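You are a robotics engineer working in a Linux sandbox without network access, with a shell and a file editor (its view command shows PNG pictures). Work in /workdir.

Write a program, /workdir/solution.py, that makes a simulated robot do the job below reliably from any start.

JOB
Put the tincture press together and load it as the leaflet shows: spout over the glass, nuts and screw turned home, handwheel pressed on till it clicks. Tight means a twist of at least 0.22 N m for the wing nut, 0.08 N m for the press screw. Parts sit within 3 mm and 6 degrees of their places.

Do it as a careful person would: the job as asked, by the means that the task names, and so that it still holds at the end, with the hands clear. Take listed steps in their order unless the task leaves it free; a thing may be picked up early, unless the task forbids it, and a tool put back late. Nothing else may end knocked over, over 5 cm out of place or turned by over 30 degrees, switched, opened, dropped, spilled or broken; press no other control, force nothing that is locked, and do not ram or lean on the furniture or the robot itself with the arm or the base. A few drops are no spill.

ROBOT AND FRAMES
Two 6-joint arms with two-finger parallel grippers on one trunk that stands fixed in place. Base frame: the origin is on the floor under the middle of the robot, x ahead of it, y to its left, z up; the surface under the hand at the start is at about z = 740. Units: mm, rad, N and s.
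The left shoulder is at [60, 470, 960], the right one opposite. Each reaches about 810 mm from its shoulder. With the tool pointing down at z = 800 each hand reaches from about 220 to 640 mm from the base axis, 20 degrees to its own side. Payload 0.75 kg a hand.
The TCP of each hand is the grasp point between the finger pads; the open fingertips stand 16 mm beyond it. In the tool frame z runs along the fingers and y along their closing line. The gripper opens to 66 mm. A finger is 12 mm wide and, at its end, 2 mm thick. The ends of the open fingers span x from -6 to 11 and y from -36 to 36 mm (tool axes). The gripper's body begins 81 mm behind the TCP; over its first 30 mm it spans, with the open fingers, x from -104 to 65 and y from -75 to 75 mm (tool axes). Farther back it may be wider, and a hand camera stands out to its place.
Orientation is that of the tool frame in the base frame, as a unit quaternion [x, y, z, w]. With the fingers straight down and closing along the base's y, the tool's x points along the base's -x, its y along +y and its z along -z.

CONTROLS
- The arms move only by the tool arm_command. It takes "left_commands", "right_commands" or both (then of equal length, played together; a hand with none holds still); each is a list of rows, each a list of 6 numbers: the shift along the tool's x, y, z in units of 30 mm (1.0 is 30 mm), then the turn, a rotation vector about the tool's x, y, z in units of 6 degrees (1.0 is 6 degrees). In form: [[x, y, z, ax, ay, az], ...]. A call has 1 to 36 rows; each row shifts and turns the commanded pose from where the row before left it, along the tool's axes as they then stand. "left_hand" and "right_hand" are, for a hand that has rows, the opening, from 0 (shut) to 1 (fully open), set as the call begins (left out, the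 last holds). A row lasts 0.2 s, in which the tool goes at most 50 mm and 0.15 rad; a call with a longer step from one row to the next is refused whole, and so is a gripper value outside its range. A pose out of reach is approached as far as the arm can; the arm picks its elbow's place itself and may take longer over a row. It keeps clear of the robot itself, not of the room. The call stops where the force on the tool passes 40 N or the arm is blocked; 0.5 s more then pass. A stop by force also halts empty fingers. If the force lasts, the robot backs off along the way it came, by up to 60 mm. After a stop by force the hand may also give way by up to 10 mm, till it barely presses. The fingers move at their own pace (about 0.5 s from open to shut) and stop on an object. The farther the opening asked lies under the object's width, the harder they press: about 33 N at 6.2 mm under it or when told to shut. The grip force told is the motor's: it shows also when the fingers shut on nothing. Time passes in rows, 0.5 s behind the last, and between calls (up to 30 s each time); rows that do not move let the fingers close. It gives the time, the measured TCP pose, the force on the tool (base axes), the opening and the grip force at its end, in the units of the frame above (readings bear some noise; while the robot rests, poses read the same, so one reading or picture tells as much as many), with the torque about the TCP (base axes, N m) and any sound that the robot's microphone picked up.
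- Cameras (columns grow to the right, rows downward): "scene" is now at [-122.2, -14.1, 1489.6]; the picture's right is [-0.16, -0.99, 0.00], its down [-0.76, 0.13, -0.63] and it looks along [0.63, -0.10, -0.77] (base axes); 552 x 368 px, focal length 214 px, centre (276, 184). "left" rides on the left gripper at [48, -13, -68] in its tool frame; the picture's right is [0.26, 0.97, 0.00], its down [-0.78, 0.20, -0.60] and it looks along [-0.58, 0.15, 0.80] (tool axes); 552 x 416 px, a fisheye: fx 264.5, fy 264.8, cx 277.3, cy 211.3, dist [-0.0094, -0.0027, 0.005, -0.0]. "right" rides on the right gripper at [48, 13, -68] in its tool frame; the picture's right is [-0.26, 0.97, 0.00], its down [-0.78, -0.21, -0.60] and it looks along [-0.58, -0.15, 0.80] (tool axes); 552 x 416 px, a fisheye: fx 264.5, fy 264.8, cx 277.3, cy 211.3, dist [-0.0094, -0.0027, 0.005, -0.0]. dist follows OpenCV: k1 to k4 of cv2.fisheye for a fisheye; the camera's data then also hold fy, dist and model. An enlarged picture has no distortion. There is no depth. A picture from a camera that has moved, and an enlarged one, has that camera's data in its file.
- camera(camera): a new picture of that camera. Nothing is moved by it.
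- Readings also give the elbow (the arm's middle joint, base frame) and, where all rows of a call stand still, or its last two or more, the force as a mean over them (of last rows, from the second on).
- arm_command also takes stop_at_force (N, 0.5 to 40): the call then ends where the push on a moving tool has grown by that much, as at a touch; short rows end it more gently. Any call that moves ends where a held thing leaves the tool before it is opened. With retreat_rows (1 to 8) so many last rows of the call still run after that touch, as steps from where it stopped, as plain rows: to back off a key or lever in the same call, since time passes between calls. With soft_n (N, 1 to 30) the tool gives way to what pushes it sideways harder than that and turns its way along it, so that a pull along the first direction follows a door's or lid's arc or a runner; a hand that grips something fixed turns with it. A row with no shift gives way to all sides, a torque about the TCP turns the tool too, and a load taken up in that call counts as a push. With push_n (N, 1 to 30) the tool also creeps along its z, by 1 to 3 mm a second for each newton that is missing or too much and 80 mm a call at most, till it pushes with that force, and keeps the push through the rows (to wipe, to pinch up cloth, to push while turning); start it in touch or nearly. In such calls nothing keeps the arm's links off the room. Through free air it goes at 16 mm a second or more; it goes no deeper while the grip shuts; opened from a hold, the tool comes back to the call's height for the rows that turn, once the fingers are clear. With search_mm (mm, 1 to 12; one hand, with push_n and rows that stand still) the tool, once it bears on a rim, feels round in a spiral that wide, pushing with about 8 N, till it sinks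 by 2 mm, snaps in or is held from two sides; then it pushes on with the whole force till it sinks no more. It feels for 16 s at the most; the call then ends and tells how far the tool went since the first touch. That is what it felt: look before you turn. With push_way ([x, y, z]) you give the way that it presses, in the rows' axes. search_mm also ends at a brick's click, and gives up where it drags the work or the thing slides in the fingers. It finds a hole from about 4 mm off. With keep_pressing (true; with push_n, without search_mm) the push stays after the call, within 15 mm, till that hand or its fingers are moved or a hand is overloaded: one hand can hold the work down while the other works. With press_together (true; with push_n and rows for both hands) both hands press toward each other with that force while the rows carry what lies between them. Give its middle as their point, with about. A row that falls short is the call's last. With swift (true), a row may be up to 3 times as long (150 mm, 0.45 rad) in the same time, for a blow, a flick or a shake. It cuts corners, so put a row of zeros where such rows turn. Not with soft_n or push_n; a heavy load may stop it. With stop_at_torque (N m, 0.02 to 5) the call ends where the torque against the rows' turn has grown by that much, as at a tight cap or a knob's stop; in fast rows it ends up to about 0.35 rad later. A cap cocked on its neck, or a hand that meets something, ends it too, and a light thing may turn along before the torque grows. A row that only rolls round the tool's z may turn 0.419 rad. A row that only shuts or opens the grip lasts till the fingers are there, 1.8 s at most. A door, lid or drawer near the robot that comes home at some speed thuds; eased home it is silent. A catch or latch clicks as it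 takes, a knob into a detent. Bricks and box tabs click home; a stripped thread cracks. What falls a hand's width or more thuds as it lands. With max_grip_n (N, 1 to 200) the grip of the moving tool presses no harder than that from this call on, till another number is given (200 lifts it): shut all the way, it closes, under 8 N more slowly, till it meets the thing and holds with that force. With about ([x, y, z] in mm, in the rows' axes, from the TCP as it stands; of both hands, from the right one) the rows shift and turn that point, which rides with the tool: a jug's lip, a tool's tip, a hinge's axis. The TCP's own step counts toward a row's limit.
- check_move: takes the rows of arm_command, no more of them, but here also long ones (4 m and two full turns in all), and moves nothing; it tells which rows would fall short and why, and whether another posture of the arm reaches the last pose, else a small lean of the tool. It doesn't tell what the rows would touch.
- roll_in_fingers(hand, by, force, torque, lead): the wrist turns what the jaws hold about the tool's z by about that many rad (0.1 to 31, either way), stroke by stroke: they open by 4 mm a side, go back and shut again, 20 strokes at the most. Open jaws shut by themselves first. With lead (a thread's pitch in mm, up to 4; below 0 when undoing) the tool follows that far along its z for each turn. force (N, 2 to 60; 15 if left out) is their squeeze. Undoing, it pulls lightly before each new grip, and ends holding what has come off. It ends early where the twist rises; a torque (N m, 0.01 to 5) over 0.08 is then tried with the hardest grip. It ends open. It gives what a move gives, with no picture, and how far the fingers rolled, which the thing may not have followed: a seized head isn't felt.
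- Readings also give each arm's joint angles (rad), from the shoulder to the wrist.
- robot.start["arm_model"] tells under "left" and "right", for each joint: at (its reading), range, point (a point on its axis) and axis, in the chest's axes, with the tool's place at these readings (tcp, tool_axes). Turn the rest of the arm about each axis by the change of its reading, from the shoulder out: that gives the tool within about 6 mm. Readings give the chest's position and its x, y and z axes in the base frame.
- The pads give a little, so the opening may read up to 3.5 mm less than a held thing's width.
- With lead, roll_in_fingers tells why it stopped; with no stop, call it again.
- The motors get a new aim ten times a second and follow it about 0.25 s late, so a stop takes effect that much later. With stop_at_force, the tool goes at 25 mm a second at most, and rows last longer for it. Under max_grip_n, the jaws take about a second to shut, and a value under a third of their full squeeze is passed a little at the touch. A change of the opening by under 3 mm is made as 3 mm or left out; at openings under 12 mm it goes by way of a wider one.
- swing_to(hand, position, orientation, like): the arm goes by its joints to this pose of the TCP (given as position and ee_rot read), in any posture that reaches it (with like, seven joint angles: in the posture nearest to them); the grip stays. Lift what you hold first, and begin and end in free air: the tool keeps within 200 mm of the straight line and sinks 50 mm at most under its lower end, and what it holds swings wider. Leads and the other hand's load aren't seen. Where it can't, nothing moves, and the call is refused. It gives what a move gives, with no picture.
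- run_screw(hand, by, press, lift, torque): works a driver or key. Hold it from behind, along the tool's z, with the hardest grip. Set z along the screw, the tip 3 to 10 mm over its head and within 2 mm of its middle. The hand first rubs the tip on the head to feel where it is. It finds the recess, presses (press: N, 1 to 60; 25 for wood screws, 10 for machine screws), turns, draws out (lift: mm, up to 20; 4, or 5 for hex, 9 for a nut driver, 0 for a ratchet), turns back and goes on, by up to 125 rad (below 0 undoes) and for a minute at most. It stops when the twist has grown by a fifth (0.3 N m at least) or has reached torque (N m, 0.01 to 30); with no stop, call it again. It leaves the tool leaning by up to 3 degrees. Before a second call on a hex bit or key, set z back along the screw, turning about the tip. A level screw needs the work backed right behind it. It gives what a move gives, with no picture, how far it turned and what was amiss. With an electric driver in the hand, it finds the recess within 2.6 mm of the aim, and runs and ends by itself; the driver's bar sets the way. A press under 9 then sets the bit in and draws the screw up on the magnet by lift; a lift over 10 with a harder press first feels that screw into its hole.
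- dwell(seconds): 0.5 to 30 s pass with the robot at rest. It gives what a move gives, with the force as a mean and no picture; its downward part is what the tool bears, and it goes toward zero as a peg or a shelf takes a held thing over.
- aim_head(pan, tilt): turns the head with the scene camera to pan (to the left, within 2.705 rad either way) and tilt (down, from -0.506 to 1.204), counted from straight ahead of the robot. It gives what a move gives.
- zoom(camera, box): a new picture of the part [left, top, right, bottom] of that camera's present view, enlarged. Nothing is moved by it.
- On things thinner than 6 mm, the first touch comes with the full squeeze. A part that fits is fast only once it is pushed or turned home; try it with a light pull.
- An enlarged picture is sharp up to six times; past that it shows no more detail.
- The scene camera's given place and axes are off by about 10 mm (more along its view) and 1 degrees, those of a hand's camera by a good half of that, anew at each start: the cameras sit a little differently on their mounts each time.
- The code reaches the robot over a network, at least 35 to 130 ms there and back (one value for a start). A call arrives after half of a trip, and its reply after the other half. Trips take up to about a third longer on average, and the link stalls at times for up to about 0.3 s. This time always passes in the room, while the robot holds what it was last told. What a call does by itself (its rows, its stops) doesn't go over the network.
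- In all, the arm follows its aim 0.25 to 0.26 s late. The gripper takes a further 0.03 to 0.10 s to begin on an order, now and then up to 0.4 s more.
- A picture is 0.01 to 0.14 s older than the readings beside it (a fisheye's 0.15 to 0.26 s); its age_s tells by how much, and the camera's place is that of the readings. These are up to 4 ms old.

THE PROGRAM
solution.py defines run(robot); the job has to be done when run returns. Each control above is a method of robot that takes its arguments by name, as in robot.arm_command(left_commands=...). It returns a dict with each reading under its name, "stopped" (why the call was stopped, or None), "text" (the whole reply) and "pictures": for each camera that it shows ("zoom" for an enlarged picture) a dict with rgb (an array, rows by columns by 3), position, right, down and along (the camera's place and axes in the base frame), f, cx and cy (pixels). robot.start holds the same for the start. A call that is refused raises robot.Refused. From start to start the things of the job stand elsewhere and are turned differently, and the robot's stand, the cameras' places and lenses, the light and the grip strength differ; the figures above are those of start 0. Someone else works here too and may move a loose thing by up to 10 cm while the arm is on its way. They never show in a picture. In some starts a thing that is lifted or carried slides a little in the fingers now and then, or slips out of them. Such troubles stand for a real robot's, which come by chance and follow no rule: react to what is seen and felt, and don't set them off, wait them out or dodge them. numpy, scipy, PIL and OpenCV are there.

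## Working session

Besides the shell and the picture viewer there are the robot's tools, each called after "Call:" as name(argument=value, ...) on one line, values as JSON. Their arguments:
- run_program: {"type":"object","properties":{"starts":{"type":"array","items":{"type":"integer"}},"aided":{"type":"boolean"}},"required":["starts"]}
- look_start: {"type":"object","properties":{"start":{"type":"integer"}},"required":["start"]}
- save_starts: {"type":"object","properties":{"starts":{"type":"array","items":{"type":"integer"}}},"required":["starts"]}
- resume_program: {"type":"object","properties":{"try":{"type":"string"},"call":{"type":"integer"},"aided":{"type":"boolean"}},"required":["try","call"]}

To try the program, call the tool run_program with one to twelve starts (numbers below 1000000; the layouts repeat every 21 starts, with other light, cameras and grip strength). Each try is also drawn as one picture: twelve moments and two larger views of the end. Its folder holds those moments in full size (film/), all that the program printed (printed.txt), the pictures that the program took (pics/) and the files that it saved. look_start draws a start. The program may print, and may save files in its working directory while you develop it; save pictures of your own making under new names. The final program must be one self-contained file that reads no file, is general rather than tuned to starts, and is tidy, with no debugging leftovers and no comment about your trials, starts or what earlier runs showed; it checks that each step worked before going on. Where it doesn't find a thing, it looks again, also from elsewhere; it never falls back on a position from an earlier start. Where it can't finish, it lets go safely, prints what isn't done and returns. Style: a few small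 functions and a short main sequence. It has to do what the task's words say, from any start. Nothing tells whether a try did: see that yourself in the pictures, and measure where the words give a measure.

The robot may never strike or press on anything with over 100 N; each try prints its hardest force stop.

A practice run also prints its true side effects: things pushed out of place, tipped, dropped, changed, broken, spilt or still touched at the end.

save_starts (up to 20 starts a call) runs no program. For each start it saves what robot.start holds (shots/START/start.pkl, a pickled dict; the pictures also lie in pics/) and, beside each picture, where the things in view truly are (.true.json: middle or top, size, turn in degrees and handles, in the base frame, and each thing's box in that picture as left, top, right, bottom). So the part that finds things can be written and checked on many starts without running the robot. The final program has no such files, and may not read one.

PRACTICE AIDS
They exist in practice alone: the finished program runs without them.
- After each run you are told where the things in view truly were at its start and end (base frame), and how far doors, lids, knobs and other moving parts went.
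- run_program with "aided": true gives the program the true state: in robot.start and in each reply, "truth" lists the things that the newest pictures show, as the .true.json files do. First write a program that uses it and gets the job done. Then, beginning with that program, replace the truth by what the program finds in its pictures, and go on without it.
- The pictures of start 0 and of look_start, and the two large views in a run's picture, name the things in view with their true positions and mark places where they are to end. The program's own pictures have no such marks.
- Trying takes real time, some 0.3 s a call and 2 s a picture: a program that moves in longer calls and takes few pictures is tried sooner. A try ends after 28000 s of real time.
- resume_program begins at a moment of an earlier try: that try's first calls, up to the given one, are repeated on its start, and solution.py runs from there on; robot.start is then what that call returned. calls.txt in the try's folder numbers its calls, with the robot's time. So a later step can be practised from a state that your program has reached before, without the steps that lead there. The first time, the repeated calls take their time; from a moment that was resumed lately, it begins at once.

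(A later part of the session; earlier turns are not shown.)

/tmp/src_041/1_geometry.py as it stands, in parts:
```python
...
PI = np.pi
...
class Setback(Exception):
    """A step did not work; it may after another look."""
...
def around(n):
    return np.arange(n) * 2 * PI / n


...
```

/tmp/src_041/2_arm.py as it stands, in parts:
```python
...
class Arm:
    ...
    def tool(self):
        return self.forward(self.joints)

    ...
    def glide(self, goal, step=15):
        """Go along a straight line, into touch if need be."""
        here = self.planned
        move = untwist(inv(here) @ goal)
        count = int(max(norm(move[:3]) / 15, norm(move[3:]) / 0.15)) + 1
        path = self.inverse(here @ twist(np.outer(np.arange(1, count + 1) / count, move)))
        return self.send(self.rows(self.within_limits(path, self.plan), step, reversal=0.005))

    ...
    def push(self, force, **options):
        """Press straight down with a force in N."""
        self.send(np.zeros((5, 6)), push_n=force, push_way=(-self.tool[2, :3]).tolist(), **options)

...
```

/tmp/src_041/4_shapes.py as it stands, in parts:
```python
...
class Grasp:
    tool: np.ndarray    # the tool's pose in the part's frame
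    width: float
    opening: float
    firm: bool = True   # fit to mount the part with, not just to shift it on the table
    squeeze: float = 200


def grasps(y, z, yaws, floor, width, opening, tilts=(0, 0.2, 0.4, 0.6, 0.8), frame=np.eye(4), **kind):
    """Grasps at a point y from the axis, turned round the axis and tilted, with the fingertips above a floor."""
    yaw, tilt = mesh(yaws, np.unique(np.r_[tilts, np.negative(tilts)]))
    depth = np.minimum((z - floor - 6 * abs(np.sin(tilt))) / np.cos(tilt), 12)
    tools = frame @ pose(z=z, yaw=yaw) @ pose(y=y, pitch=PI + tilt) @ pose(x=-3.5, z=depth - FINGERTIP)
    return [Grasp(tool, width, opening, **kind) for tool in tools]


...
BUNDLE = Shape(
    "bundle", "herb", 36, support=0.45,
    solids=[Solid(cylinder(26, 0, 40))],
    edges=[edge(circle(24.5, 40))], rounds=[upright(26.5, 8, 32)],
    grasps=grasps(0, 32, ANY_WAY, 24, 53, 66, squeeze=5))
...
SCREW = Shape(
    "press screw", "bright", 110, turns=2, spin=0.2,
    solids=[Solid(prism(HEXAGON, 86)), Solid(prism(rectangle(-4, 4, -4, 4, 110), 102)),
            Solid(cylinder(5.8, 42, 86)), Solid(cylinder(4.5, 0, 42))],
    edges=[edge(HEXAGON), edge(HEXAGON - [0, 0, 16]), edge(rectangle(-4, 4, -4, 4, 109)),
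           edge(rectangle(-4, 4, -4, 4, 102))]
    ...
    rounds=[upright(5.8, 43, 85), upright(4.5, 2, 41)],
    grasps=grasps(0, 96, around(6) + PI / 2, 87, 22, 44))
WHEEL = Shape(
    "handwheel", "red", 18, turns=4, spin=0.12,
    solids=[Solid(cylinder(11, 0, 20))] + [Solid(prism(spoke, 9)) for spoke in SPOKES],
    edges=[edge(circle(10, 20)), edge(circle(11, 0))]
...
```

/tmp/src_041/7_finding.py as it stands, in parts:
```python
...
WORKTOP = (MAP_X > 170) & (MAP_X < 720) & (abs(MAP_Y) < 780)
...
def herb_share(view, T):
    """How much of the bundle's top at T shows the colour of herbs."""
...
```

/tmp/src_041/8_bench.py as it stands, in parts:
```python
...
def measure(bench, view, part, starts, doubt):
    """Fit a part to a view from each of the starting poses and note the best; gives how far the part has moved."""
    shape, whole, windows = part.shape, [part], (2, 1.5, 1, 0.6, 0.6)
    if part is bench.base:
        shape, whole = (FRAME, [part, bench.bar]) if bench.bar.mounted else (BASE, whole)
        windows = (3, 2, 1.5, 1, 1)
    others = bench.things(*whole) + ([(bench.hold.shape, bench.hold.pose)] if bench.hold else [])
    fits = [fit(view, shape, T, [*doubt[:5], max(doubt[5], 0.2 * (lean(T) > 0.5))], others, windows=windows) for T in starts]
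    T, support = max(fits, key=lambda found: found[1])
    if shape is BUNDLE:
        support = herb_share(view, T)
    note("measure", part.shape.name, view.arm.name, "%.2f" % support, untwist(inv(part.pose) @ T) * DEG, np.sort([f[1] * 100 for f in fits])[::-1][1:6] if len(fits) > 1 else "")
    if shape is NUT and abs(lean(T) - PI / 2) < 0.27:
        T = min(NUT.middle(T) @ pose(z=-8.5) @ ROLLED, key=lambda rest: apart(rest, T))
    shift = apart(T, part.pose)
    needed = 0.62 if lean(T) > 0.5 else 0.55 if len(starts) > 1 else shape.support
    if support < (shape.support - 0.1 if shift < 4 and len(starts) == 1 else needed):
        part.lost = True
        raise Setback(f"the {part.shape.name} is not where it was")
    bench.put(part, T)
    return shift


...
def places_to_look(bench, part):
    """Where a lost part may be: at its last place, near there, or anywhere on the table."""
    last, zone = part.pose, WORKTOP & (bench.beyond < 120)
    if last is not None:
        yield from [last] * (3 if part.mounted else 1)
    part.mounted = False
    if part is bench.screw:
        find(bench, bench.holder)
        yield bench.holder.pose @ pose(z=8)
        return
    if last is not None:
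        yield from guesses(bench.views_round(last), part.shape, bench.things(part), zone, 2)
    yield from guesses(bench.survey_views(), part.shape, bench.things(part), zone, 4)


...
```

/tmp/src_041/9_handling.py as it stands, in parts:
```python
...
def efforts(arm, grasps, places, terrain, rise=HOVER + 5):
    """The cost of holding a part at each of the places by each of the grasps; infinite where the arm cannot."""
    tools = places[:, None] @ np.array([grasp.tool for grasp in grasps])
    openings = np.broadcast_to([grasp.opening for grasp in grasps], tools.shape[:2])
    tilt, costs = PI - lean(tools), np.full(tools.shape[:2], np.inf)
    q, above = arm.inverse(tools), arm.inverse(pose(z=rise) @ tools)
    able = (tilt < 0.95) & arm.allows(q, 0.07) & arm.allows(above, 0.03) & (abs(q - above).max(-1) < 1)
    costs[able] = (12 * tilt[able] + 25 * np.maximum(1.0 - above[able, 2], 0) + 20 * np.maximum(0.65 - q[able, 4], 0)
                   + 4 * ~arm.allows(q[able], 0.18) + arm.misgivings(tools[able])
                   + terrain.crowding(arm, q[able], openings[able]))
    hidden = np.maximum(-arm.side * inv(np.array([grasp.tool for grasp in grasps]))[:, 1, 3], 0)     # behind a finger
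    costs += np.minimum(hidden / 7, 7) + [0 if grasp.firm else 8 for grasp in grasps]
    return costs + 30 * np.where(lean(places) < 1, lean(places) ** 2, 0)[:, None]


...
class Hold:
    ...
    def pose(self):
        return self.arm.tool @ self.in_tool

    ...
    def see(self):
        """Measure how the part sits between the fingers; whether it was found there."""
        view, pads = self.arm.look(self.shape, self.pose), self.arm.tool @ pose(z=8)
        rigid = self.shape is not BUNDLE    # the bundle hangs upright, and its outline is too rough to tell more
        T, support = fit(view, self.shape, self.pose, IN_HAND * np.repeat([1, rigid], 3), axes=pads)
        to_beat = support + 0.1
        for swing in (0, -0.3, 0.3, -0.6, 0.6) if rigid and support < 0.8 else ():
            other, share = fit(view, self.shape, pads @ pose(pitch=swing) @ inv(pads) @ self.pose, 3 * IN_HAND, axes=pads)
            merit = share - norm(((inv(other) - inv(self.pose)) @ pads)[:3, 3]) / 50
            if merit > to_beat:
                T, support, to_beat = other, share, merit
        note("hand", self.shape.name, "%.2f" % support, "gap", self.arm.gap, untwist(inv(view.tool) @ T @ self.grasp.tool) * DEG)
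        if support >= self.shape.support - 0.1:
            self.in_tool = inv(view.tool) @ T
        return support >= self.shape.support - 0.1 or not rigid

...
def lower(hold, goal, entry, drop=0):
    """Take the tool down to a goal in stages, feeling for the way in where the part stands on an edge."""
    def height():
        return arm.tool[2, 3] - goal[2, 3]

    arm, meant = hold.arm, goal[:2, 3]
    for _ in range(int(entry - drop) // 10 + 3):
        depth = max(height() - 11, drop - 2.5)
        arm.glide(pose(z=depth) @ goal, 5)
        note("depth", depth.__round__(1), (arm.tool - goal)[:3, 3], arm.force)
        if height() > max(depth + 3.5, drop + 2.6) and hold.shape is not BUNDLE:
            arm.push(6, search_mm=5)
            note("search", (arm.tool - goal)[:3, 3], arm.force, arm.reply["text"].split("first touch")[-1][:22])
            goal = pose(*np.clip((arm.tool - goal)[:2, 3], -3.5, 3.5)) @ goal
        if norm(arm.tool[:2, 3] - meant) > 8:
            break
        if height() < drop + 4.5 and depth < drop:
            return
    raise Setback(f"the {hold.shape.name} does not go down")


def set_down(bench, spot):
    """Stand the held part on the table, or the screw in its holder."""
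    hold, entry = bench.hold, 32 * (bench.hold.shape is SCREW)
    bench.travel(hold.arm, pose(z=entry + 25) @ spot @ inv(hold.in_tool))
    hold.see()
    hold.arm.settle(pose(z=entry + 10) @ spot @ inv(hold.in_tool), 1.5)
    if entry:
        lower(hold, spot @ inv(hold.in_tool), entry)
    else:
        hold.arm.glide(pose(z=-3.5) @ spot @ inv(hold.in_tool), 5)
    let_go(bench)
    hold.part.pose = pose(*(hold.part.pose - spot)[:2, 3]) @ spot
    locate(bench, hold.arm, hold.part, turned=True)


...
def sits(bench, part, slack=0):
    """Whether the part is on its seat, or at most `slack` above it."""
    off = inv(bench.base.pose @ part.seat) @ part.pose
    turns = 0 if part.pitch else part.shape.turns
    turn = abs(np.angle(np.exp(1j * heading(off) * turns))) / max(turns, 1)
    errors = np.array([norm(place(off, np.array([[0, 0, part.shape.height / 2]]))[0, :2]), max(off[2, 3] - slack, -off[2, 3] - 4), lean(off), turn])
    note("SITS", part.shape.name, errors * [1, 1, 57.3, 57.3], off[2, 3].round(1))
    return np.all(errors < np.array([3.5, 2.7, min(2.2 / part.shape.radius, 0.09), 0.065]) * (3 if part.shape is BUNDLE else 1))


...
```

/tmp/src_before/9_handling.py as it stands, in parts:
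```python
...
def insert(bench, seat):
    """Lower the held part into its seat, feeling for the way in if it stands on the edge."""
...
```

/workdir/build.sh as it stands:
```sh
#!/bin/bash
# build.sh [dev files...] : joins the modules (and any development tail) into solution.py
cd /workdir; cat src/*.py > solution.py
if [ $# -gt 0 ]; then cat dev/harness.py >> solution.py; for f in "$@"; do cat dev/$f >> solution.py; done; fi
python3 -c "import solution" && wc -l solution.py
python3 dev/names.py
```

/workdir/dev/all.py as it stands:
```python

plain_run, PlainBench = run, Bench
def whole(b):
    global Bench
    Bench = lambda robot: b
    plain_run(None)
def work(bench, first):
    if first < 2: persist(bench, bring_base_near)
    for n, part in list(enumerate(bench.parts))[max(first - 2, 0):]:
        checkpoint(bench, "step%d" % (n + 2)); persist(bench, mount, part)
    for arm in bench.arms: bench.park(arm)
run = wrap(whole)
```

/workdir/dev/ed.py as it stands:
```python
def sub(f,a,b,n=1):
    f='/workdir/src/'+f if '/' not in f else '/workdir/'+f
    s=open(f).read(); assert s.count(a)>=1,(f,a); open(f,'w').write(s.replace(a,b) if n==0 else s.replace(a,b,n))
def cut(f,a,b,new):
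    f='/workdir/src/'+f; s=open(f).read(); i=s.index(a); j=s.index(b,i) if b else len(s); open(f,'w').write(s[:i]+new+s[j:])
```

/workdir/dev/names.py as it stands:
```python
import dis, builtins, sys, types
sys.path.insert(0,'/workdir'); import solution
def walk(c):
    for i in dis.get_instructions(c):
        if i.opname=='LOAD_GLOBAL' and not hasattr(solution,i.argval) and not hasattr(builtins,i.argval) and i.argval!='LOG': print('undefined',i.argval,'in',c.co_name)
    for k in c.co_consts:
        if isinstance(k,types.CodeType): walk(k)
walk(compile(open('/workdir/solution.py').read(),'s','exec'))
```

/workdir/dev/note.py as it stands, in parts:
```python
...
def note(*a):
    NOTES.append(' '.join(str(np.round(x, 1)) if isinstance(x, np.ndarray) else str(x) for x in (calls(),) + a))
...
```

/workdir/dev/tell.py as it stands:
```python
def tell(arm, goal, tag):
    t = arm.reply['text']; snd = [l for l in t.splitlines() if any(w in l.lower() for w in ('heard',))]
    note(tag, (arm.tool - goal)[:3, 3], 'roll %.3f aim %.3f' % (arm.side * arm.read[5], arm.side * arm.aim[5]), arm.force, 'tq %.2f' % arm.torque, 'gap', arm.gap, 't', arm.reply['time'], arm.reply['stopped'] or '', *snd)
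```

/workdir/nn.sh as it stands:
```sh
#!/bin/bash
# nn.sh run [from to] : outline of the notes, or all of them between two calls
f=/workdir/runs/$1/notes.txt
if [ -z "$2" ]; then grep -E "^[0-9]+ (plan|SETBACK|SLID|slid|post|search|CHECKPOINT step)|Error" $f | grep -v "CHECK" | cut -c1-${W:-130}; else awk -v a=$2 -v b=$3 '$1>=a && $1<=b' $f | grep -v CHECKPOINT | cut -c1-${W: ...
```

```bash
cd /workdir; rm -rf /tmp/src_042; cp -r src /tmp/src_042; python3 - <<'E'
import sys; sys.path.insert(0,'dev')
from ed import *
# bundle in its sleeve
sub('8_bench.py','''    if shape is BUNDLE:
        support = herb_share(view, T)
''','''    if shape is BUNDLE:
        T = part.pose if part.mounted else T    # the sleeve hides its outline, and leaves it no other place
        support = herb_share(view, T)
''')
sub('9_handling.py',''' * (3 if part.shape is BUNDLE else 1))''',')')
# screw
sub('4_shapes.py','''    squeeze: float = 200
''','''    squeeze: float = 200
    risk: float = 0     # a cost for holding the part so
''')
sub('4_shapes.py','''    grasps=grasps(0, 96, around(6) + PI / 2, 87, 22, 44))
''','''    grasps=grasps(0, 96, around(6) + PI / 2, 87, 22, 44))
for end_on in SCREW.grasps:
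    end_on.risk = 12 * (end_on.tool[2, 0] > 0.3)    # the camera then looks along the screw and cannot tell its lean
''')
sub('9_handling.py','[0 if grasp.firm else 8 for grasp in grasps]','[grasp.risk if grasp.firm else 8 for grasp in grasps]')
sub('9_handling.py','to_beat = support + 0.1\n','to_beat = support + 0.1 * (support > 0.55)\n')
sub('9_handling.py','@ pads)[:3, 3]) / 50','@ pads)[:3, 3]) / 100')
cut('9_handling.py','    arm, meant = hold.arm, goal[:2, 3]\n','def set_down','''    arm, meant, in_vain = hold.arm, goal[:2, 3], 0
    for _ in range(int(entry - drop) // 10 + 3):
        depth = max(height() - 11, drop - 2.5)
        arm.glide(pose(z=depth) @ goal, 5)
        reached = height()
        note("depth", depth.__round__(1), (arm.tool - goal)[:3, 3], arm.force)
        if reached > max(depth + 3.5, drop + 2.6) and hold.shape is not BUNDLE:
            arm.push(6, search_mm=5)
            note("search", (arm.tool - goal)[:3, 3], arm.force, arm.reply["text"].split("first touch")[-1][:22])
            in_vain += height() > max(reached - 3, drop + 4.5)
            goal = pose(*np.clip((arm.tool - goal)[:2, 3], -3.5, 3.5)) @ goal
        if norm(arm.tool[:2, 3] - meant) > 8 or in_vain == 2:
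            break
        if height() < drop + 4.5 and depth < drop:
            return
    raise Setback(f"the {hold.shape.name} does not go down")


''')
E
grep -n "mounted" src/*.py | cut -c1-170
```

```text
src/8_bench.py:13:    mounted: bool = False
src/8_bench.py:48:        """Note where a part is; what is mounted on the base goes with the base."""
src/8_bench.py:50:            if other.mounted and part is self.base:
src/8_bench.py:166:        shape, whole = (FRAME, [part, bench.bar]) if bench.bar.mounted else (BASE, whole)
src/8_bench.py:172:        T = part.pose if part.mounted else T    # the sleeve hides its outline, and leaves it no other place
src/8_bench.py:198:        if part.mounted:
src/8_bench.py:213:        yield from [last] * (3 if part.mounted else 1)
src/8_bench.py:214:    part.mounted = False
src/9_handling.py:132:    bench.hold, part.lost, part.mounted = Hold(arm, part, grasp), True, False
src/9_handling.py:236:    if part.mounted and not sits(bench, part, slack):
src/9_handling.py:250:    part.pose, part.mounted = bench.base.pose @ seat if part.shape is BUNDLE else part.pose, True
src/9r_clearing.py:105:    if without() > 30 and not part.mounted:
src/9r_clearing.py:106:        blocker = min((other for other in bench.parts if not other.mounted), key=without)
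src/9z_main.py:8:    if part is bench.wheel and not part.mounted:
src/9z_main.py:17:    part.mounted = True
src/9z_main.py:73:        print(f"Stopped, as {setback}. Not mounted:", ", ".join(part.shape.name for part in to_mount))
```

```bash
cd /workdir; python3 - <<'E'
import sys; sys.path.insert(0,'dev')
from ed import *
sub('8_bench.py','''    """Where a lost part may be: at its last place, near there, or anywhere on the table."""
    last, zone = part.pose, WORKTOP & (bench.beyond < 120)
    if last is not None:
        yield from [last] * (3 if part.mounted else 1)
''','''    """Where a lost part may be: at its last place, on a seat that it fell onto, near by, or anywhere on the table."""
    last, zone = part.pose, WORKTOP & (bench.beyond < 120)
    if last is not None:
        yield from [last] * (3 if part.mounted else 1)
        if part in bench.parts and not part.mounted and norm((bench.base.pose @ part.seat - last)[:2, 3]) < 15:
            part.mounted = True
            yield bench.base.pose @ pose(z=part.drop * (part.shape is not BUNDLE)) @ part.seat
''')
E
cat dev/t58.py; cd dev; for r in 030 031 032 033 034 035 036 037 040 042; do python3 t58.py $r 2>/dev/null | cut -c1-200; done | head -120
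```

```text
import pickle,glob,os,re,sys
for d in sorted(glob.glob('/workdir/runs/%s_start*'%sys.argv[1])):
    try: L=pickle.load(open(d+'/log.pkl','rb')); N=open(d+'/notes.txt').read().splitlines(); off=pickle.load(open(d+'/state.pkl','rb'))['call']-(len(L)-1)
    except Exception as e: continue
    ev=[]
    for i,(n,kw,o) in enumerate(L):
        t=o.get('text','')
        if 'left the tool' in t or ('heard' in t and ('thud' in t or 'crack' in t)) or 'out of reach' in t or 'blocked' in t:
            h='left' if 'left_commands' in kw else 'right'
            pl=[l for l in N if re.match(r'\d+ (plan|slide) ',l) and int(l.split()[0])<=i+off]
            ev.append('%d %s z%.0f %s'%(i+off,' '.join(pl[-1].split()[1:4])[5:] if pl else '?',o[h+'_position'][2],[w for w in ('left the tool','thud','crack','out of reach','blocked') if w in t]))
    print(d.split('/')[-1],len(L),ev)
030_start0 594 ["391 crossbar right z944 ['left the tool']"]
030_start14 454 []
030_start2 255 ["123 plate left z875 ['blocked']", "143  166+7 right z880 ['blocked']"]
030_start5 445 []
031_start13 877 ["474 bundle left z1014 ['thud']"]
031_start14 679 []
031_start2 544 ["122 plate left z881 ['blocked']", "161  227+9 left z874 ['blocked']", "319 bundle left z913 ['thud']"]
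031_start8 824 ["148 wing nut z881 ['blocked']"]
032_start0 278 []
032_start1 285 []
032_start13 286 []
032_start2 287 []
032_start20 281 []
032_start3 292 []
032_start5 288 []
032_start8 280 []
033_start0 834 ["741 handwheel right z786 ['out of reach']", "742 handwheel right z789 ['out of reach']", "744 handwheel right z794 ['out of reach']", "746 handwheel right z792 ['out of reach']", "754
033_start1 377 ["107 plate right z781 ['out of reach']", "149 plate right z883 ['blocked']", "306 bundle left z805 ['out of reach']", "314 bundle left z806 ['out of reach']", "319 bundle left z803 ['o
033_start13 557 ["159 wing nut z777 ['out of reach']"]
033_start2 1156 ["143 wing nut z763 ['left the tool']", "162 wing nut z876 ['blocked']", "203 glass left z875 ['blocked']"]
033_start20 1006 ["142 wing nut z805 ['left the tool']", "665 wing nut z857 ['left the tool']"]
033_start3 635 ["513 wing nut z956 ['left the tool']"]
033_start4 680 ["120 wing nut z792 ['out of reach']", "121 wing nut z792 ['out of reach']", "125 wing nut z794 ['out of reach']", "138 wing nut z774 ['out of reach']"]
033_start5 739 []
033_start6 210 ["152 wing nut z766 ['out of reach']", "166 wing nut z767 ['out of reach']", "178 wing nut z767 ['out of reach']", "187 wing nut z784 ['out of reach']", "189 wing nut z784 ['out of reac
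033_start8 970 []
035_start21 465 ["97 crossbar left z776 ['left the tool']", "118 crossbar left z795 ['left the tool']"]
035_start22 747 []
035_start23 812 ["143 wing nut z882 ['blocked']", "165  373+7 left z874 ['blocked']"]
035_start24 806 []
035_start25 455 []
035_start26 529 ["424 wing nut z757 ['thud']", "425 wing nut z801 ['thud']", "439 wing nut z898 ['out of reach']"]
035_start27 770 ["618 wing nut z953 ['left the tool']"]
035_start28 1003 ["183  334+7 left z879 ['blocked']"]
035_start30 864 []
035_start34 1121 ["587 bundle left z823 ['left the tool']", "722 crossbar left z834 ['left the tool']"]
036_start21 218 ["108 ? z766 ['left the tool']", "144 ? z758 ['left the tool']", "160 ? z888 ['out of reach']"]
036_start22 534 ["282 ? z806 ['left the tool']", "486 wing nut z792 ['left the tool']", "528 wing nut z787 ['left the tool']"]
036_start23 432 []
036_start25 110 []
036_start27 565 ["163 wing nut z756 ['left the tool']", "323 wing nut z763 ['left the tool']"]
036_start28 199 ["152 ? z804 ['thud']", "153 ? z852 ['thud']"]
036_start30 244 ["95 ? z758 ['left the tool']"]
036_start34 152 ["103 ? z796 ['left the tool']"]
037_start22 131 []
040_start42 896 ["150 wing nut z765 ['left the tool']", "269  62 ('r', z878 ['blocked']"]
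040_start44 1016 ["254  165 ('r', z875 ['blocked']", "279  158 ('r', z879 ['blocked']"]
040_start46 870 ["207 wing nut z764 ['left the tool']"]
040_start47 849 []
040_start49 1029 ["160 wing nut z769 ['left the tool']", "218 wing nut z766 ['left the tool']"]
040_start52 1009 ["278 wing nut z762 ['left the tool']", "314 wing nut z879 ['left the tool']", "962 handwheel right z784 ['out of reach']"]
040_start53 1013 ["942 handwheel right z1003 ['thud']"]
040_start54 924 []
040_start58 435 ["150 crossbar right z1001 ['left the tool', 'thud']"]
040_start59 880 ["212 wing nut z758 ['left the tool']", "448 crossbar left z807 ['left the tool']"]
042_start43 886 ["240 wing nut z763 ['left the tool']"]
042_start45 959 []
042_start48 930 ["200 wing nut z763 ['left the tool']", "241 wing nut z762 ['left the tool']", "277 wing nut z884 ['left the tool']"]
042_start50 632 ["216 wing nut z750 ['left the tool']", "319 sleeve left z875 ['blocked']"]
042_start51 1019 []
042_start55 995 ["224 wing nut z755 ['left the tool']", "260 wing nut z754 ['left the tool']"]
042_start57 891 ["204 wing nut z876 ['left the tool']"]
042_start60 885 ["148 wing nut z764 ['left the tool']"]
042_start62 915 ["191 wing nut z760 ['left the tool']", "235 wing nut z762 ['left the tool']"]
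042_start79 984 ["172 wing nut z768 ['left the tool']"]
```

```bash
cd /workdir; ./build.sh note.py tell.py all.py; rm -rf /tmp/src_043; cp -r src /tmp/src_043
```

```text
1942 solution.py
```

Call:
run_program(starts=[56,61,63,65,67,68,69,70,71,100])

```text
start 56: the program ran to its end; ended at 1810 s after 738 calls; force stops 0; side effects: none; picture: runs/043_start56/film.png
truly, at the start (base frame, mm): tincture press base middle [447.0, 294.0, 844.0], turned -3.0 degrees; dram glass middle [274.0, 582.0, 762.0], turned 78.0 degrees; spouted drip pan middle [410.0, 493.0, 749.0], turned -85.0 degrees; grooved drain disc middle [290.0, 491.0, 745.0], turned 83.0 degrees; perforated sleeve middle [407.0, 671.0, 772.0], turned 128.0 degrees; muslin herb bundle middle [532.0, 534.0, 760.0], turned 94.0 degrees; black press plate middle [318.0, 24.0, 757.0], turned -85.0 degrees; green crossbar middle [543.0, 149.0, 751.0], turned 12.0 degrees; wing nut middle [479.0, -48.0, 748.0], turned 93.0 degrees; wing nut middle [431.0, -104.0, 748.0], turned 100.0 degrees; press screw middle [526.0, 35.0, 803.0], turned -89.0 degrees; red handwheel middle [266.0, 129.0, 750.0], turned 139.0 degrees; press screw holder middle [526.0, 35.0, 760.0], turned -89.0 degrees
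truly, at the end (base frame, mm): tincture press base middle [447.0, 294.0, 844.0], turned -3.0 degrees; dram glass middle [445.0, 236.0, 770.0], turned -91.0 degrees; spouted drip pan middle [448.0, 301.0, 805.0], turned -4.0 degrees; perforated sleeve middle [449.0, 319.0, 832.0], turned -155.0 degrees; black press plate middle [448.0, 319.0, 867.0], turned -89.0 degrees; green crossbar middle [449.0, 319.0, 926.0], turned -3.0 degrees; wing nut middle [374.0, 324.0, 942.0], turned 147.0 degrees; wing nut middle [523.0, 316.0, 942.0], turned -34.0 degrees; press screw middle [449.0, 319.0, 934.0], turned -138.0 degrees; red handwheel middle [449.0, 319.0, 990.0], turned 42.0 degrees
real 2049 3 setbacks 314 MB

start 61: the program ran to its end; ended at 2302 s after 896 calls; force stops 0; side effects: none; picture: runs/043_start61/film.png
truly, at the start (base frame, mm): tincture press base middle [512.0, 3.0, 844.0], turned 105.0 degrees; dram glass middle [395.0, -157.0, 762.0], turned -101.0 degrees; spouted drip pan middle [576.0, 232.0, 749.0], turned -98.0 degrees; grooved drain disc middle [326.0, -64.0, 745.0], turned 109.0 degrees; perforated sleeve middle [402.0, 402.0, 772.0], turned 156.0 degrees; muslin herb bundle middle [584.0, 440.0, 760.0], turned 60.0 degrees; black press plate middle [318.0, -251.0, 757.0], turned 125.0 degrees; green crossbar middle [598.0, -156.0, 751.0], turned 4.0 degrees; wing nut middle [534.0, -233.0, 748.0], turned -34.0 degrees; wing nut middle [381.0, -334.0, 748.0], turned -53.0 degrees; press screw middle [421.0, -258.0, 803.0], turned -88.0 degrees; red handwheel middle [399.0, -413.0, 750.0], turned -9.0 degrees; press screw holder middle [421.0, -258.0, 760.0], turned -88.0 degrees
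truly, at the end (base frame, mm): tincture press base middle [371.0, 44.0, 844.0], turned 88.0 degrees; dram glass middle [428.0, 42.0, 770.0], turned -73.0 degrees; spouted drip pan middle [362.0, 46.0, 805.0], turned 90.0 degrees; grooved drain disc middle [344.0, 45.0, 805.0], turned -102.0 degrees; perforated sleeve middle [343.0, 45.0, 832.0], turned -149.0 degrees; muslin herb bundle middle [343.0, 45.0, 830.0], turned 88.0 degrees; black press plate middle [342.0, 45.0, 867.0], turned -85.0 degrees; green crossbar middle [345.0, 45.0, 926.0], turned 89.0 degrees; wing nut middle [343.0, -30.0, 942.0], turned -28.0 degrees; wing nut middle [347.0, 120.0, 942.0], turned 121.0 degrees; press screw middle [345.0, 45.0, 934.0], turned -17.0 degrees; red handwheel middle [345.0, 45.0, 990.0], turned 164.0 degrees; press screw holder middle [420.0, -258.0, 760.0], turned -88.0 degrees
real 2690 4 setbacks 708 MB

start 63: the program ran to its end; ended at 2201 s after 899 calls; force stops 0; side effects: none; picture: runs/043_start63/film.png
truly, at the start (base frame, mm): tincture press base middle [608.0, -79.0, 844.0], turned 93.0 degrees; dram glass middle [322.0, 360.0, 762.0], turned 3.0 degrees; spouted drip pan middle [405.0, 95.0, 749.0], turned 114.0 degrees; grooved drain disc middle [266.0, 125.0, 745.0], turned -76.0 degrees; perforated sleeve middle [325.0, 261.0, 772.0], turned -2.0 degrees; muslin herb bundle middle [412.0, 358.0, 760.0], turned -26.0 degrees; black press plate middle [373.0, -337.0, 757.0], turned -75.0 degrees; green crossbar middle [332.0, -155.0, 751.0], turned 94.0 degrees; wing nut middle [377.0, -9.0, 748.0], turned -178.0 degrees; wing nut middle [438.0, -98.0, 748.0], turned -107.0 degrees; press screw middle [468.0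, -268.0, 803.0], turned -73.0 degrees; red handwheel middle [234.0, -338.0, 750.0], turned -23.0 degrees; press screw holder middle [468.0, -268.0, 760.0], turned -73.0 degrees
truly, at the end (base frame, mm): tincture press base middle [342.0, -47.0, 844.0], turned 82.0 degrees; dram glass middle [399.0, -54.0, 770.0], turned -79.0 degrees; spouted drip pan middle [334.0, -45.0, 805.0], turned 82.0 degrees; grooved drain disc middle [316.0, -42.0, 805.0], turned 72.0 degrees; perforated sleeve middle [316.0, -41.0, 832.0], turned -131.0 degrees; muslin herb bundle middle [316.0, -40.0, 830.0], turned 101.0 degrees; black press plate middle [316.0, -40.0, 867.0], turned -156.0 degrees; green crossbar middle [316.0, -42.0, 926.0], turned -98.0 degrees; wing nut middle [326.0, 31.0, 942.0], turned 23.0 degrees; wing nut middle [305.0, -117.0, 942.0], turned 7.0 degrees; press screw middle [316.0, -42.0, 934.0], turned -142.0 degrees; red handwheel middle [316.0, -42.0, 990.0], turned -140.0 degrees; press screw holder middle [468.0, -268.0, 760.0], turned -73.0 degrees
real 2619 1 setbacks 404 MB

start 65: the program ran to its end; ended at 2788 s after 953 calls; force stops 0; side effects: none; picture: runs/043_start65/film.png
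truly, at the start (base frame, mm): tincture press base middle [590.0, 25.0, 844.0], turned 105.0 degrees; dram glass middle [354.0, 24.0, 762.0], turned 57.0 degrees; spouted drip pan middle [617.0, 290.0, 749.0], turned -11.0 degrees; grooved drain disc middle [340.0, 332.0, 745.0], turned 64.0 degrees; perforated sleeve middle [432.0, 286.0, 772.0], turned -83.0 degrees; muslin herb bundle middle [395.0, 426.0, 760.0], turned -117.0 degrees; black press plate middle [405.0, 191.0, 757.0], turned -80.0 degrees; green crossbar middle [390.0, -330.0, 751.0], turned -150.0 degrees; wing nut middle [293.0, -157.0, 748.0], turned -3.0 degrees; wing nut middle [347.0, -123.0, 748.0], turned -81.0 degrees; press screw middle [596.0, -153.0, 803.0], turned -124.0 degrees; red handwheel middle [435.0, -216.0, 750.0], turned 68.0 degrees; press screw holder middle [596.0, -153.0, 760.0], turned -124.0 degrees
truly, at the end (base frame, mm): tincture press base middle [375.0, -36.0, 844.0], turned 86.0 degrees; dram glass middle [433.0, -40.0, 770.0], turned -143.0 degrees; spouted drip pan middle [365.0, -35.0, 805.0], turned 86.0 degrees; perforated sleeve middle [347.0, -34.0, 832.0], turned 91.0 degrees; black press plate middle [346.0, -35.0, 867.0], turned -119.0 degrees; green crossbar middle [348.0, -34.0, 926.0], turned 86.0 degrees; wing nut middle [368.0, -146.0, 747.0], turned 176.0 degrees; wing nut middle [344.0, -109.0, 942.0], turned 133.0 degrees; press screw middle [596.0, -153.0, 803.0], turned -124.0 degrees; red handwheel middle [435.0, -216.0, 750.0], turned 68.0 degrees
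Stopped, as no hand can take the wing nut there. Not mounted: wing nut, press screw, handwheel
real 3021 13 setbacks 415 MB

start 67: the program ran to its end; ended at 1985 s after 751 calls; force stops 0; side effects: none; picture: runs/043_start67/film.png
truly, at the start (base frame, mm): tincture press base middle [501.0, 42.0, 844.0], turned -81.0 degrees; dram glass middle [278.0, 266.0, 762.0], turned -155.0 degrees; spouted drip pan middle [492.0, 327.0, 749.0], turned -69.0 degrees; grooved drain disc middle [246.0, 131.0, 745.0], turned -15.0 degrees; perforated sleeve middle [262.0, 450.0, 772.0], turned 111.0 degrees; muslin herb bundle middle [457.0, 522.0, 760.0], turned 6.0 degrees; black press plate middle [333.0, -250.0, 757.0], turned -150.0 degrees; green crossbar middle [328.0, 85.0, 751.0], turned -97.0 degrees; wing nut middle [230.0, 16.0, 748.0], turned -93.0 degrees; wing nut middle [582.0, -121.0, 748.0], turned 70.0 degrees; press screw middle [481.0, -136.0, 803.0], turned -89.0 degrees; red handwheel middle [315.0, -153.0, 750.0], turned 15.0 degrees; press screw holder middle [481.0, -136.0, 760.0], turned -89.0 degrees
truly, at the end (base frame, mm): tincture press base middle [349.0, 119.0, 844.0], turned -164.0 degrees; dram glass middle [332.0, 176.0, 770.0], turned 177.0 degrees; spouted drip pan middle [350.0, 113.0, 805.0], turned -164.0 degrees; grooved drain disc middle [354.0, 92.0, 813.0], turned -150.0 degrees; perforated sleeve middle [365.0, 102.0, 842.0], turned 10.0 degrees; muslin herb bundle middle [457.0, 522.0, 760.0], turned 6.0 degrees; black press plate middle [333.0, -250.0, 757.0], turned -150.0 degrees; green crossbar middle [354.0, 341.0, 751.0], turned 103.0 degrees; wing nut middle [261.0, 360.0, 751.0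], turned -176.0 degrees; wing nut middle [334.0, 118.0, 811.0], turned -162.0 degrees; press screw middle [451.0, -117.0, 803.0], turned -89.0 degrees; red handwheel middle [315.0, -153.0, 750.0], turned 15.0 degrees
Stopped, as the sleeve cannot be found. Not mounted: sleeve, bundle, plate, crossbar, wing nut, wing nut, press screw, handwheel
real 2076 12 setbacks 457 MB

start 68: the program ran to its end; ended at 2174 s after 890 calls; force stops 1, the hardest at 40 N; side effects: none; picture: runs/043_start68/film.png
truly, at the start (base frame, mm): tincture press base middle [492.0, -82.0, 844.0], turned -77.0 degrees; dram glass middle [316.0, 395.0, 762.0], turned 29.0 degrees; spouted drip pan middle [337.0, 113.0, 749.0], turned -80.0 degrees; grooved drain disc middle [275.0, 274.0, 745.0], turned 174.0 degrees; perforated sleeve middle [480.0, 206.0, 772.0], turned -7.0 degrees; muslin herb bundle middle [364.0, 243.0, 760.0], turned 175.0 degrees; black press plate middle [286.0, -30.0, 757.0], turned 11.0 degrees; green crossbar middle [323.0, -304.0, 751.0], turned 84.0 degrees; wing nut middle [310.0, -127.0, 748.0], turned 33.0 degrees; wing nut middle [297.0, -501.0, 748.0], turned 45.0 degrees; press screw middle [595.0, -303.0, 803.0], turned -126.0 degrees; red handwheel middle [250.0, -351.0, 750.0], turned -93.0 degrees; press screw holder middle [595.0, -303.0, 760.0], turned -126.0 degrees
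truly, at the end (base frame, mm): tincture press base middle [340.0, -137.0, 844.0], turned -8.0 degrees; dram glass middle [333.0, -194.0, 770.0], turned -128.0 degrees; spouted drip pan middle [341.0, -129.0, 805.0], turned -8.0 degrees; perforated sleeve middle [343.0, -111.0, 832.0], turned -148.0 degrees; muslin herb bundle middle [344.0, -110.0, 830.0], turned -87.0 degrees; black press plate middle [344.0, -110.0, 867.0], turned 109.0 degrees; green crossbar middle [344.0, -112.0, 926.0], turned 172.0 degrees; wing nut middle [269.0, -101.0, 942.0], turned -36.0 degrees; wing nut middle [418.0, -122.0, 942.0], turned -36.0 degrees; press screw middle [344.0, -112.0, 934.0], turned 7.0 degrees; red handwheel middle [344.0, -112.0, 990.0], turned -173.0 degrees
real 2552 1 setbacks 397 MB

start 69: the program ran to its end; ended at 2247 s after 923 calls; force stops 0; side effects: none; picture: runs/043_start69/film.png
truly, at the start (base frame, mm): tincture press base middle [516.0, 40.0, 844.0], turned -93.0 degrees; dram glass middle [267.0, 266.0, 762.0], turned -172.0 degrees; spouted drip pan middle [299.0, 113.0, 749.0], turned -96.0 degrees; grooved drain disc middle [531.0, 258.0, 745.0], turned 154.0 degrees; perforated sleeve middle [465.0, 472.0, 772.0], turned 39.0 degrees; muslin herb bundle middle [244.0, 432.0, 760.0], turned 99.0 degrees; black press plate middle [293.0, -83.0, 757.0], turned 113.0 degrees; green crossbar middle [570.0, -203.0, 751.0], turned 86.0 degrees; wing nut middle [222.0, 205.0, 748.0], turned -31.0 degrees; wing nut middle [205.0, -255.0, 748.0], turned -87.0 degrees; press screw middle [452.0, -149.0, 803.0], turned -86.0 degrees; red handwheel middle [413.0, -249.0, 750.0], turned 129.0 degrees; press screw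 holder middle [452.0, -149.0, 760.0], turned -86.0 degrees
truly, at the end (base frame, mm): tincture press base middle [322.0, 65.0, 844.0], turned -8.0 degrees; dram glass middle [315.0, 7.0, 770.0], turned 76.0 degrees; spouted drip pan middle [323.0, 73.0, 805.0], turned -9.0 degrees; grooved drain disc middle [326.0, 91.0, 805.0], turned 78.0 degrees; perforated sleeve middle [325.0, 91.0, 832.0], turned 91.0 degrees; black press plate middle [325.0, 91.0, 867.0], turned 75.0 degrees; green crossbar middle [326.0, 91.0, 926.0], turned -8.0 degrees; wing nut middle [400.0, 80.0, 942.0], turned -145.0 degrees; wing nut middle [252.0, 101.0, 942.0], turned -131.0 degrees; press screw middle [326.0, 91.0, 934.0], turned 37.0 degrees; red handwheel middle [326.0, 91.0, 990.0], turned -51.0 degrees
real 2548 1 setbacks 498 MB

start 70: the program ran to its end; ended at 2464 s after 967 calls; force stops 0; side effects: none; picture: runs/043_start70/film.png
truly, at the start (base frame, mm): tincture press base middle [535.0, 136.0, 844.0], turned -91.0 degrees; dram glass middle [321.0, 313.0, 762.0], turned -74.0 degrees; spouted drip pan middle [602.0, 427.0, 749.0], turned 101.0 degrees; grooved drain disc middle [314.0, 219.0, 745.0], turned 161.0 degrees; perforated sleeve middle [437.0, 414.0, 772.0], turned 74.0 degrees; muslin herb bundle middle [473.0, 505.0, 760.0], turned 91.0 degrees; black press plate middle [405.0, -101.0, 757.0], turned -179.0 degrees; green crossbar middle [483.0, -35.0, 751.0], turned 1.0 degrees; wing nut middle [331.0, -40.0, 748.0], turned -81.0 degrees; wing nut middle [335.0, 110.0, 748.0], turned 166.0 degrees; press screw middle [627.0, -111.0, 803.0], turned -88.0 degrees; red handwheel middle [354.0, -239.0, 750.0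], turned -32.0 degrees; press screw holder middle [627.0, -111.0, 760.0], turned -88.0 degrees
truly, at the end (base frame, mm): tincture press base middle [358.0, -42.0, 844.0], turned 89.0 degrees; dram glass middle [415.0, -44.0, 770.0], turned 134.0 degrees; spouted drip pan middle [348.0, -42.0, 805.0], turned 88.0 degrees; perforated sleeve middle [329.0, -41.0, 832.0], turned -2.0 degrees; black press plate middle [329.0, -41.0, 867.0], turned 16.0 degrees; green crossbar middle [332.0, -42.0, 926.0], turned 88.0 degrees; wing nut middle [330.0, -116.0, 942.0], turned -29.0 degrees; wing nut middle [334.0, 34.0, 942.0], turned -61.0 degrees; press screw middle [644.0, -223.0, 749.0], turned 50.0 degrees; red handwheel middle [354.0, -239.0, 750.0], turned -32.0 degrees
Stopped, as the press screw cannot be found. Not mounted: press screw, handwheel
real 2692 11 setbacks 315 MB

start 71: the program ran to its end; ended at 3134 s after 1256 calls; force stops 0; side effects: press holder tipped; picture: runs/043_start71/film.png
truly, at the start (base frame, mm): tincture press base middle [604.0, 2.0, 844.0], turned 100.0 degrees; dram glass middle [375.0, 311.0, 762.0], turned -168.0 degrees; spouted drip pan middle [548.0, 226.0, 749.0], turned -96.0 degrees; grooved drain disc middle [437.0, 455.0, 745.0], turned 33.0 degrees; perforated sleeve middle [336.0, 218.0, 772.0], turned 114.0 degrees; muslin herb bundle middle [331.0, -37.0, 760.0], turned 160.0 degrees; black press plate middle [389.0, -186.0, 757.0], turned 155.0 degrees; green crossbar middle [664.0, -267.0, 751.0], turned 80.0 degrees; wing nut middle [454.0, 13.0, 748.0], turned 88.0 degrees; wing nut middle [420.0, -379.0, 748.0], turned 46.0 degrees; press screw middle [575.0, -289.0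, 803.0], turned -122.0 degrees; red handwheel middle [281.0, -243.0, 750.0], turned -55.0 degrees; press screw holder middle [575.0, -289.0, 760.0], turned -122.0 degrees
truly, at the end (base frame, mm): tincture press base middle [379.0, -39.0, 844.0], turned 80.0 degrees; dram glass middle [436.0, -50.0, 770.0], turned 20.0 degrees; spouted drip pan middle [370.0, -37.0, 805.0], turned 80.0 degrees; perforated sleeve middle [351.0, -34.0, 832.0], turned -89.0 degrees; black press plate middle [351.0, -35.0, 867.0], turned 57.0 degrees; green crossbar middle [353.0, -35.0, 926.0], turned -101.0 degrees; wing nut middle [367.0, 39.0, 942.0], turned 138.0 degrees; wing nut middle [340.0, -108.0, 942.0], turned 140.0 degrees; press screw middle [533.0, -345.0, 762.0], turned 75.0 degrees; red handwheel middle [281.0, -243.0, 750.0], turned -55.0 degrees; press screw holder middle [546.0, -303.0, 774.0], turned 73.0 degrees
Stopped, as the holder cannot be found. Not mounted: press screw, handwheel
real 3062 12 setbacks 476 MB

start 100: the program ran to its end; ended at 2349 s after 970 calls; force stops 0; side effects: none; picture: runs/043_start100/film.png
truly, at the start (base frame, mm): tincture press base middle [509.0, -2.0, 844.0], turned -93.0 degrees; dram glass middle [269.0, 5.0, 762.0], turned -133.0 degrees; spouted drip pan middle [520.0, 238.0, 749.0], turned 12.0 degrees; grooved drain disc middle [395.0, 212.0, 745.0], turned 131.0 degrees; perforated sleeve middle [350.0, 316.0, 772.0], turned -91.0 degrees; muslin herb bundle middle [351.0, 415.0, 760.0], turned 125.0 degrees; black press plate middle [361.0, 23.0, 757.0], turned -70.0 degrees; green crossbar middle [681.0, -192.0, 751.0], turned 81.0 degrees; wing nut middle [300.0, -155.0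, 748.0], turned 74.0 degrees; wing nut middle [383.0, -56.0, 748.0], turned 62.0 degrees; press screw middle [559.0, -205.0, 803.0], turned -93.0 degrees; red handwheel middle [482.0, -311.0, 750.0], turned 107.0 degrees; press screw holder middle [559.0, -205.0, 760.0], turned -93.0 degrees; tincture press leaflet middle [786.0, 214.0, 873.0], turned -86.0 degrees
truly, at the end (base frame, mm): tincture press base middle [381.0, -132.0, 844.0], turned -177.0 degrees; dram glass middle [378.0, -74.0, 770.0], turned -24.0 degrees; spouted drip pan middle [380.0, -140.0, 805.0], turned -175.0 degrees; grooved drain disc middle [382.0, -157.0, 805.0], turned 59.0 degrees; perforated sleeve middle [383.0, -157.0, 832.0], turned -141.0 degrees; muslin herb bundle middle [382.0, -156.0, 830.0], turned -82.0 degrees; black press plate middle [384.0, -157.0, 867.0], turned 8.0 degrees; green crossbar middle [382.0, -158.0, 926.0], turned 3.0 degrees; wing nut middle [457.0, -155.0, 942.0], turned 34.0 degrees; wing nut middle [307.0, -162.0, 942.0], turned 3.0 degrees; press screw middle [382.0, -158.0, 934.0], turned 78.0 degrees; red handwheel middle [382.0, -158.0, 990.0], turned 168.0 degrees
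real 2603 1 setbacks 399 MB
```

```bash
cd /workdir; (cd dev; python3 t58.py 043); for s in 65 67; do echo "=== $s"; ./nn.sh 043_start$s | head -70; done
```

```text
043_start100 971 []
043_start56 739 ["144 wing nut z1083 ['out of reach']", "220 disc left z800 ['left the tool']"]
043_start61 897 ["133 wing nut z765 ['left the tool']"]
043_start63 900 ["169 wing nut z770 ['left the tool']", "249 wing nut z876 ['blocked']"]
043_start65 954 ["157 wing nut z811 ['left the tool']"]
043_start67 752 ["170 wing nut z755 ['left the tool']", "206 wing nut z756 ['left the tool']"]
043_start68 891 ["516 wing nut z768 ['left the tool']"]
043_start69 924 ["199 wing nut z759 ['left the tool']"]
043_start70 968 ["190 wing nut z778 ['left the tool']"]
043_start71 1257 ["270 wing nut z757 ['left the tool']"]
=== 65
70 slide 240 ('l', '37+9', [-191.0, 38.0]) ('r', '48+10', [-138.0, -67.0]) [363.8  36. ] turn -12 short -9
70 plan glass left [358.8  19.2] goal [320. 212. 740.] cost 0+0+7 tilt 0.01
92 plan plate left [412.7 185.2] goal [530. 256. 740.] cost 0+0+0 tilt 0.00
110 plan wing nut right [ 359.  -126.4] goal [ 378.  -160.   743.3] cost 17+19+17 tilt 0.71
120 SETBACK the fingers did not get round the wing nut
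125 slide 191 ('l', '37+9', [-191.0, 38.0]) ('r', '48+11', [-138.0, -67.0]) [363.8  36. ] turn -12 short -9
125 plan wing nut right [ 359.7 -127.3] goal [ 350.  -194.   744.4] cost 9+28+17 tilt 0.10
146 plan wing nut right [ 292.5 -149.1] goal [ 516.  -230.   744.4] cost 16+31+8 tilt 0.10
157 SETBACK the right arm was stopped: stopped in row 19 (right hand): the held thing left the tool; the commanded pose is now the
164 slide 186 ('l', '37+9', [-191.0, 38.0]) ('r', '41+14', [-138.0, -147.0]) [370.9 -46.6] turn -18 short -14
172 post 13.6
191 slid 196.0 of 195.0 13.6 [19.2 -8.3 -8.6] [20.5 14.4  0.5] None
196 SLID [  1.7 -19.4  -0.3   0.1   0.1  13.9] short 67 margin 66.0
196 slide 154 ('r', '44+26', [-163.0, -175.0]) [370.2 -46.3] turn -68 short -14
205 post 13.9
228 slid 238.0 of 239.0 13.6 [  4.5  19.1 -11.5] [-17.5  23.4  -0.1] None
233 SLID [ 6.9 -7.2 -0.5 -0.1 -0.  -2. ] short -4 margin 34.0
248 plan glass left [320.3 211. ] goal [435.3 -45.  748. ] cost 5+28+0 tilt 0.38
274 plan pan left [629.7 299.5]  [532. 362. 740.] cost 1+1+30 tilt 0.00
293 plan pan left [531.6 359.5] goal [351.1 -37.5 798.2] cost 0+5+0 tilt 0.00
318 plan disc left [349.2 328.8] goal [350.8 -37.8 801.1] cost 8+16+0 tilt 0.60
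325 SETBACK the disc is not where it was
338 plan disc left [306.9 248.1] goal [350.8 -37.8 801.1] cost 7+16+0 tilt 0.60
365 plan sleeve left [440.5 280.6] goal [350.8 -36.9 801.3] cost 0+7+0 tilt 0.00
391 plan bundle left [403.9 421.4] goal [350.7 -37.5 852.5] cost 2+7+0 tilt 0.20
419 plan plate left [528.5 255.2] goal [350.6 -37.4 850.4] cost 5+7+0 tilt 0.40
444 plan crossbar right [ 387.9 -335.5] goal [351.3 -37.9 915.8] cost 1+2+0 tilt 0.00
464 search [0.6 3.4 0.6] [-2.2 -2.  -1.2] : [0.2, 2.9, -33.9]
470 plan wing nut right [ 347.8 -190.7] goal [ 344.1 -113.6  938.6] cost 19+3+0 tilt 0.20
603 plan wing nut right [ 349.3 -190.4] goal [357.9  37.4 938. ] cost 6+7+0 tilt 0.40
606 SETBACK the wing nut is not where it was
647 SETBACK the wing nut cannot be found
685 SETBACK the wing nut cannot be found
724 SETBACK the wing nut cannot be found
770 SETBACK the wing nut cannot be found
814 SETBACK the wing nut cannot be found
856 SETBACK the wing nut cannot be found
896 SETBACK the wing nut cannot be found
940 SETBACK the wing nut cannot be found
947 SETBACK no hand can take the wing nut there
=== 67
82 slide 230 ('l', '49+17', [-260.0, 106.0]) ('l', '31+7', [20.0, -40.0]) [352.8  99.7] turn -70 short -24
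82 plan disc left [247.1 134.1] goal [428. 424. 740.] cost 1+0+16 tilt 0.00
99 plan crossbar left [328.1  85.8] goal [354. 342. 740.] cost 2+2+5 tilt 0.20
117 plan holder [-31.2  18. ] 14.704596969515757 inf
117 plan press screw right [ 481.  -132.4] goal [ 449.9 -114.4  744. ] cost 0+0+0 tilt 0.01
128 post 20.8
130 slid 35.0 of 36.0 20.8 [ 9.2  7.  -1.9] [ 2.4 -1.6  0.4] None
135 plan wing nut right [ 574.1 -114.1]  [274.6  11.8 748.5] cost 15+13+64 tilt 0.55
155 plan wing nut left [273.9  14. ] goal [512. 228. 740.] cost 19+19+1 tilt 0.85
174 plan wing nut left [241.9  16.4]  [265.8 124.6 748.5] cost 10+10+66 tilt 0.10
192 plan wing nut left [263.  127.2] goal [266.  360.  741.7] cost 16+20+6 tilt 0.65
220 post 13.5
247 slid 283.0 of 280.0 13.5 [15.1 -7.3 -8.6] [27.6 12.8  1.3] None
252 SLID [-1.4  2.7  0.4  0.  -0.3  2.9] short -11 margin 28.0
266 plan glass left [276.  266.9] goal [332.6 176.1 748. ] cost 6+3+0 tilt 0.01
287 plan pan left [507.2 336.4] goal [356.6  94.8 797.6] cost 4+5+0 tilt 0.00
290 SETBACK the pan is not where it was
303 plan pan left [532.1 247.7] goal [356.6  94.8 797.6] cost 21+5+0 tilt 0.01
327 plan disc left [428.1 423.8] goal [356.6  95.1 801.4] cost 0+16+0 tilt 0.00
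354 search [-0.3 -1.2  4.4] [11.1 -6.7  4. ] : [-2.3, 0.6, -4.6]
356 search [ 2.5 -0.9  3.3] [ 6.7 -3.4  5.5] : [2.2, -1.6, -0.4]
364 SETBACK the disc did not go into its place
373 plan sleeve left [259.6 450.7] goal [356.   94.7 800.1] cost 3+5+0 tilt 0.25
393 search [-0.8  1.3  7.4] [-2.4 -2.2  6.3] : [-1.7, 2.6, -1.4]
399 SETBACK the sleeve is not where it was
411 plan sleeve left [373.8 101. ] goal [356.8  96.  800.9] cost 9+9+0 tilt 0.25
415 SETBACK the sleeve is not where it was
426 plan sleeve left [373.7 100.1] goal [356.8  94.9 800.7] cost 9+10+0 tilt 0.01
448 search [-6.3 -2.6 10.1] [ 3.9 -6.9  7.6] : [-6.7, 1.3, -1.5]
450 search [ 0.1 -9.2  5.6] [ 2.7 -0.9  7.2] : [1.8, -6.5, -1.6]
450 SETBACK the sleeve does not go down
465 plan sleeve left [293.4 262.5] goal [356.8  94.8 801.1] cost 5+9+0 tilt 0.00
485 search [-7.7 -1.3 13.3] [-1.4  1.   6.9] : [-5.9, 3.0, 0.6]
487 search [-8.  -2.8 11.7] [ 7.4 -8.5  6.8] : [-7.2, 1.1, 0.8]
487 SETBACK the sleeve does not go down
501 plan sleeve left [291.1 264.8] goal [356.5  95.2 801.5] cost 6+11+0 tilt 0.51
520 search [-1.4  3.3 11.1] [-3.9 -1.8  8. ] : [-3.8, 5.6, 0.3]
522 search [-4.4  0.9  9.3] [ 3.6 -6.6  6.1] : [-8.9, 1.1, -0.1]
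522 SETBACK the sleeve does not go down
536 plan sleeve left [286.9 264.4] goal [356.6  95.1 800.9] cost 5+13+0 tilt 0.00
555 search [ 0.8  4.2 12.2] [-5.9  2.1  9.2] : [1.4, 5.9, 0.5]
557 search [0.4 2.8 9.9] [-0.9 -4.4  5.5] : [-5.0, 3.6, -0.5]
557 SETBACK the sleeve does not go down
572 plan sleeve left [284.7 265.2] goal [357.   94.4 801.2] cost 0+19+0 tilt 0.01
589 search [-5.7 -3.7  6.6] [ 0.5 -0.3  8.9] : [-7.8, -2.8, -4.6]
591 search [0.5 5.8 7.3] [ 0.  -6.   7.4] : [-4.1, 5.3, 3.9]
597 SETBACK the sleeve is not where it was
647 SETBACK the sleeve cannot be found
695 SETBACK the sleeve cannot be found
748 SETBACK the sleeve cannot be found
```

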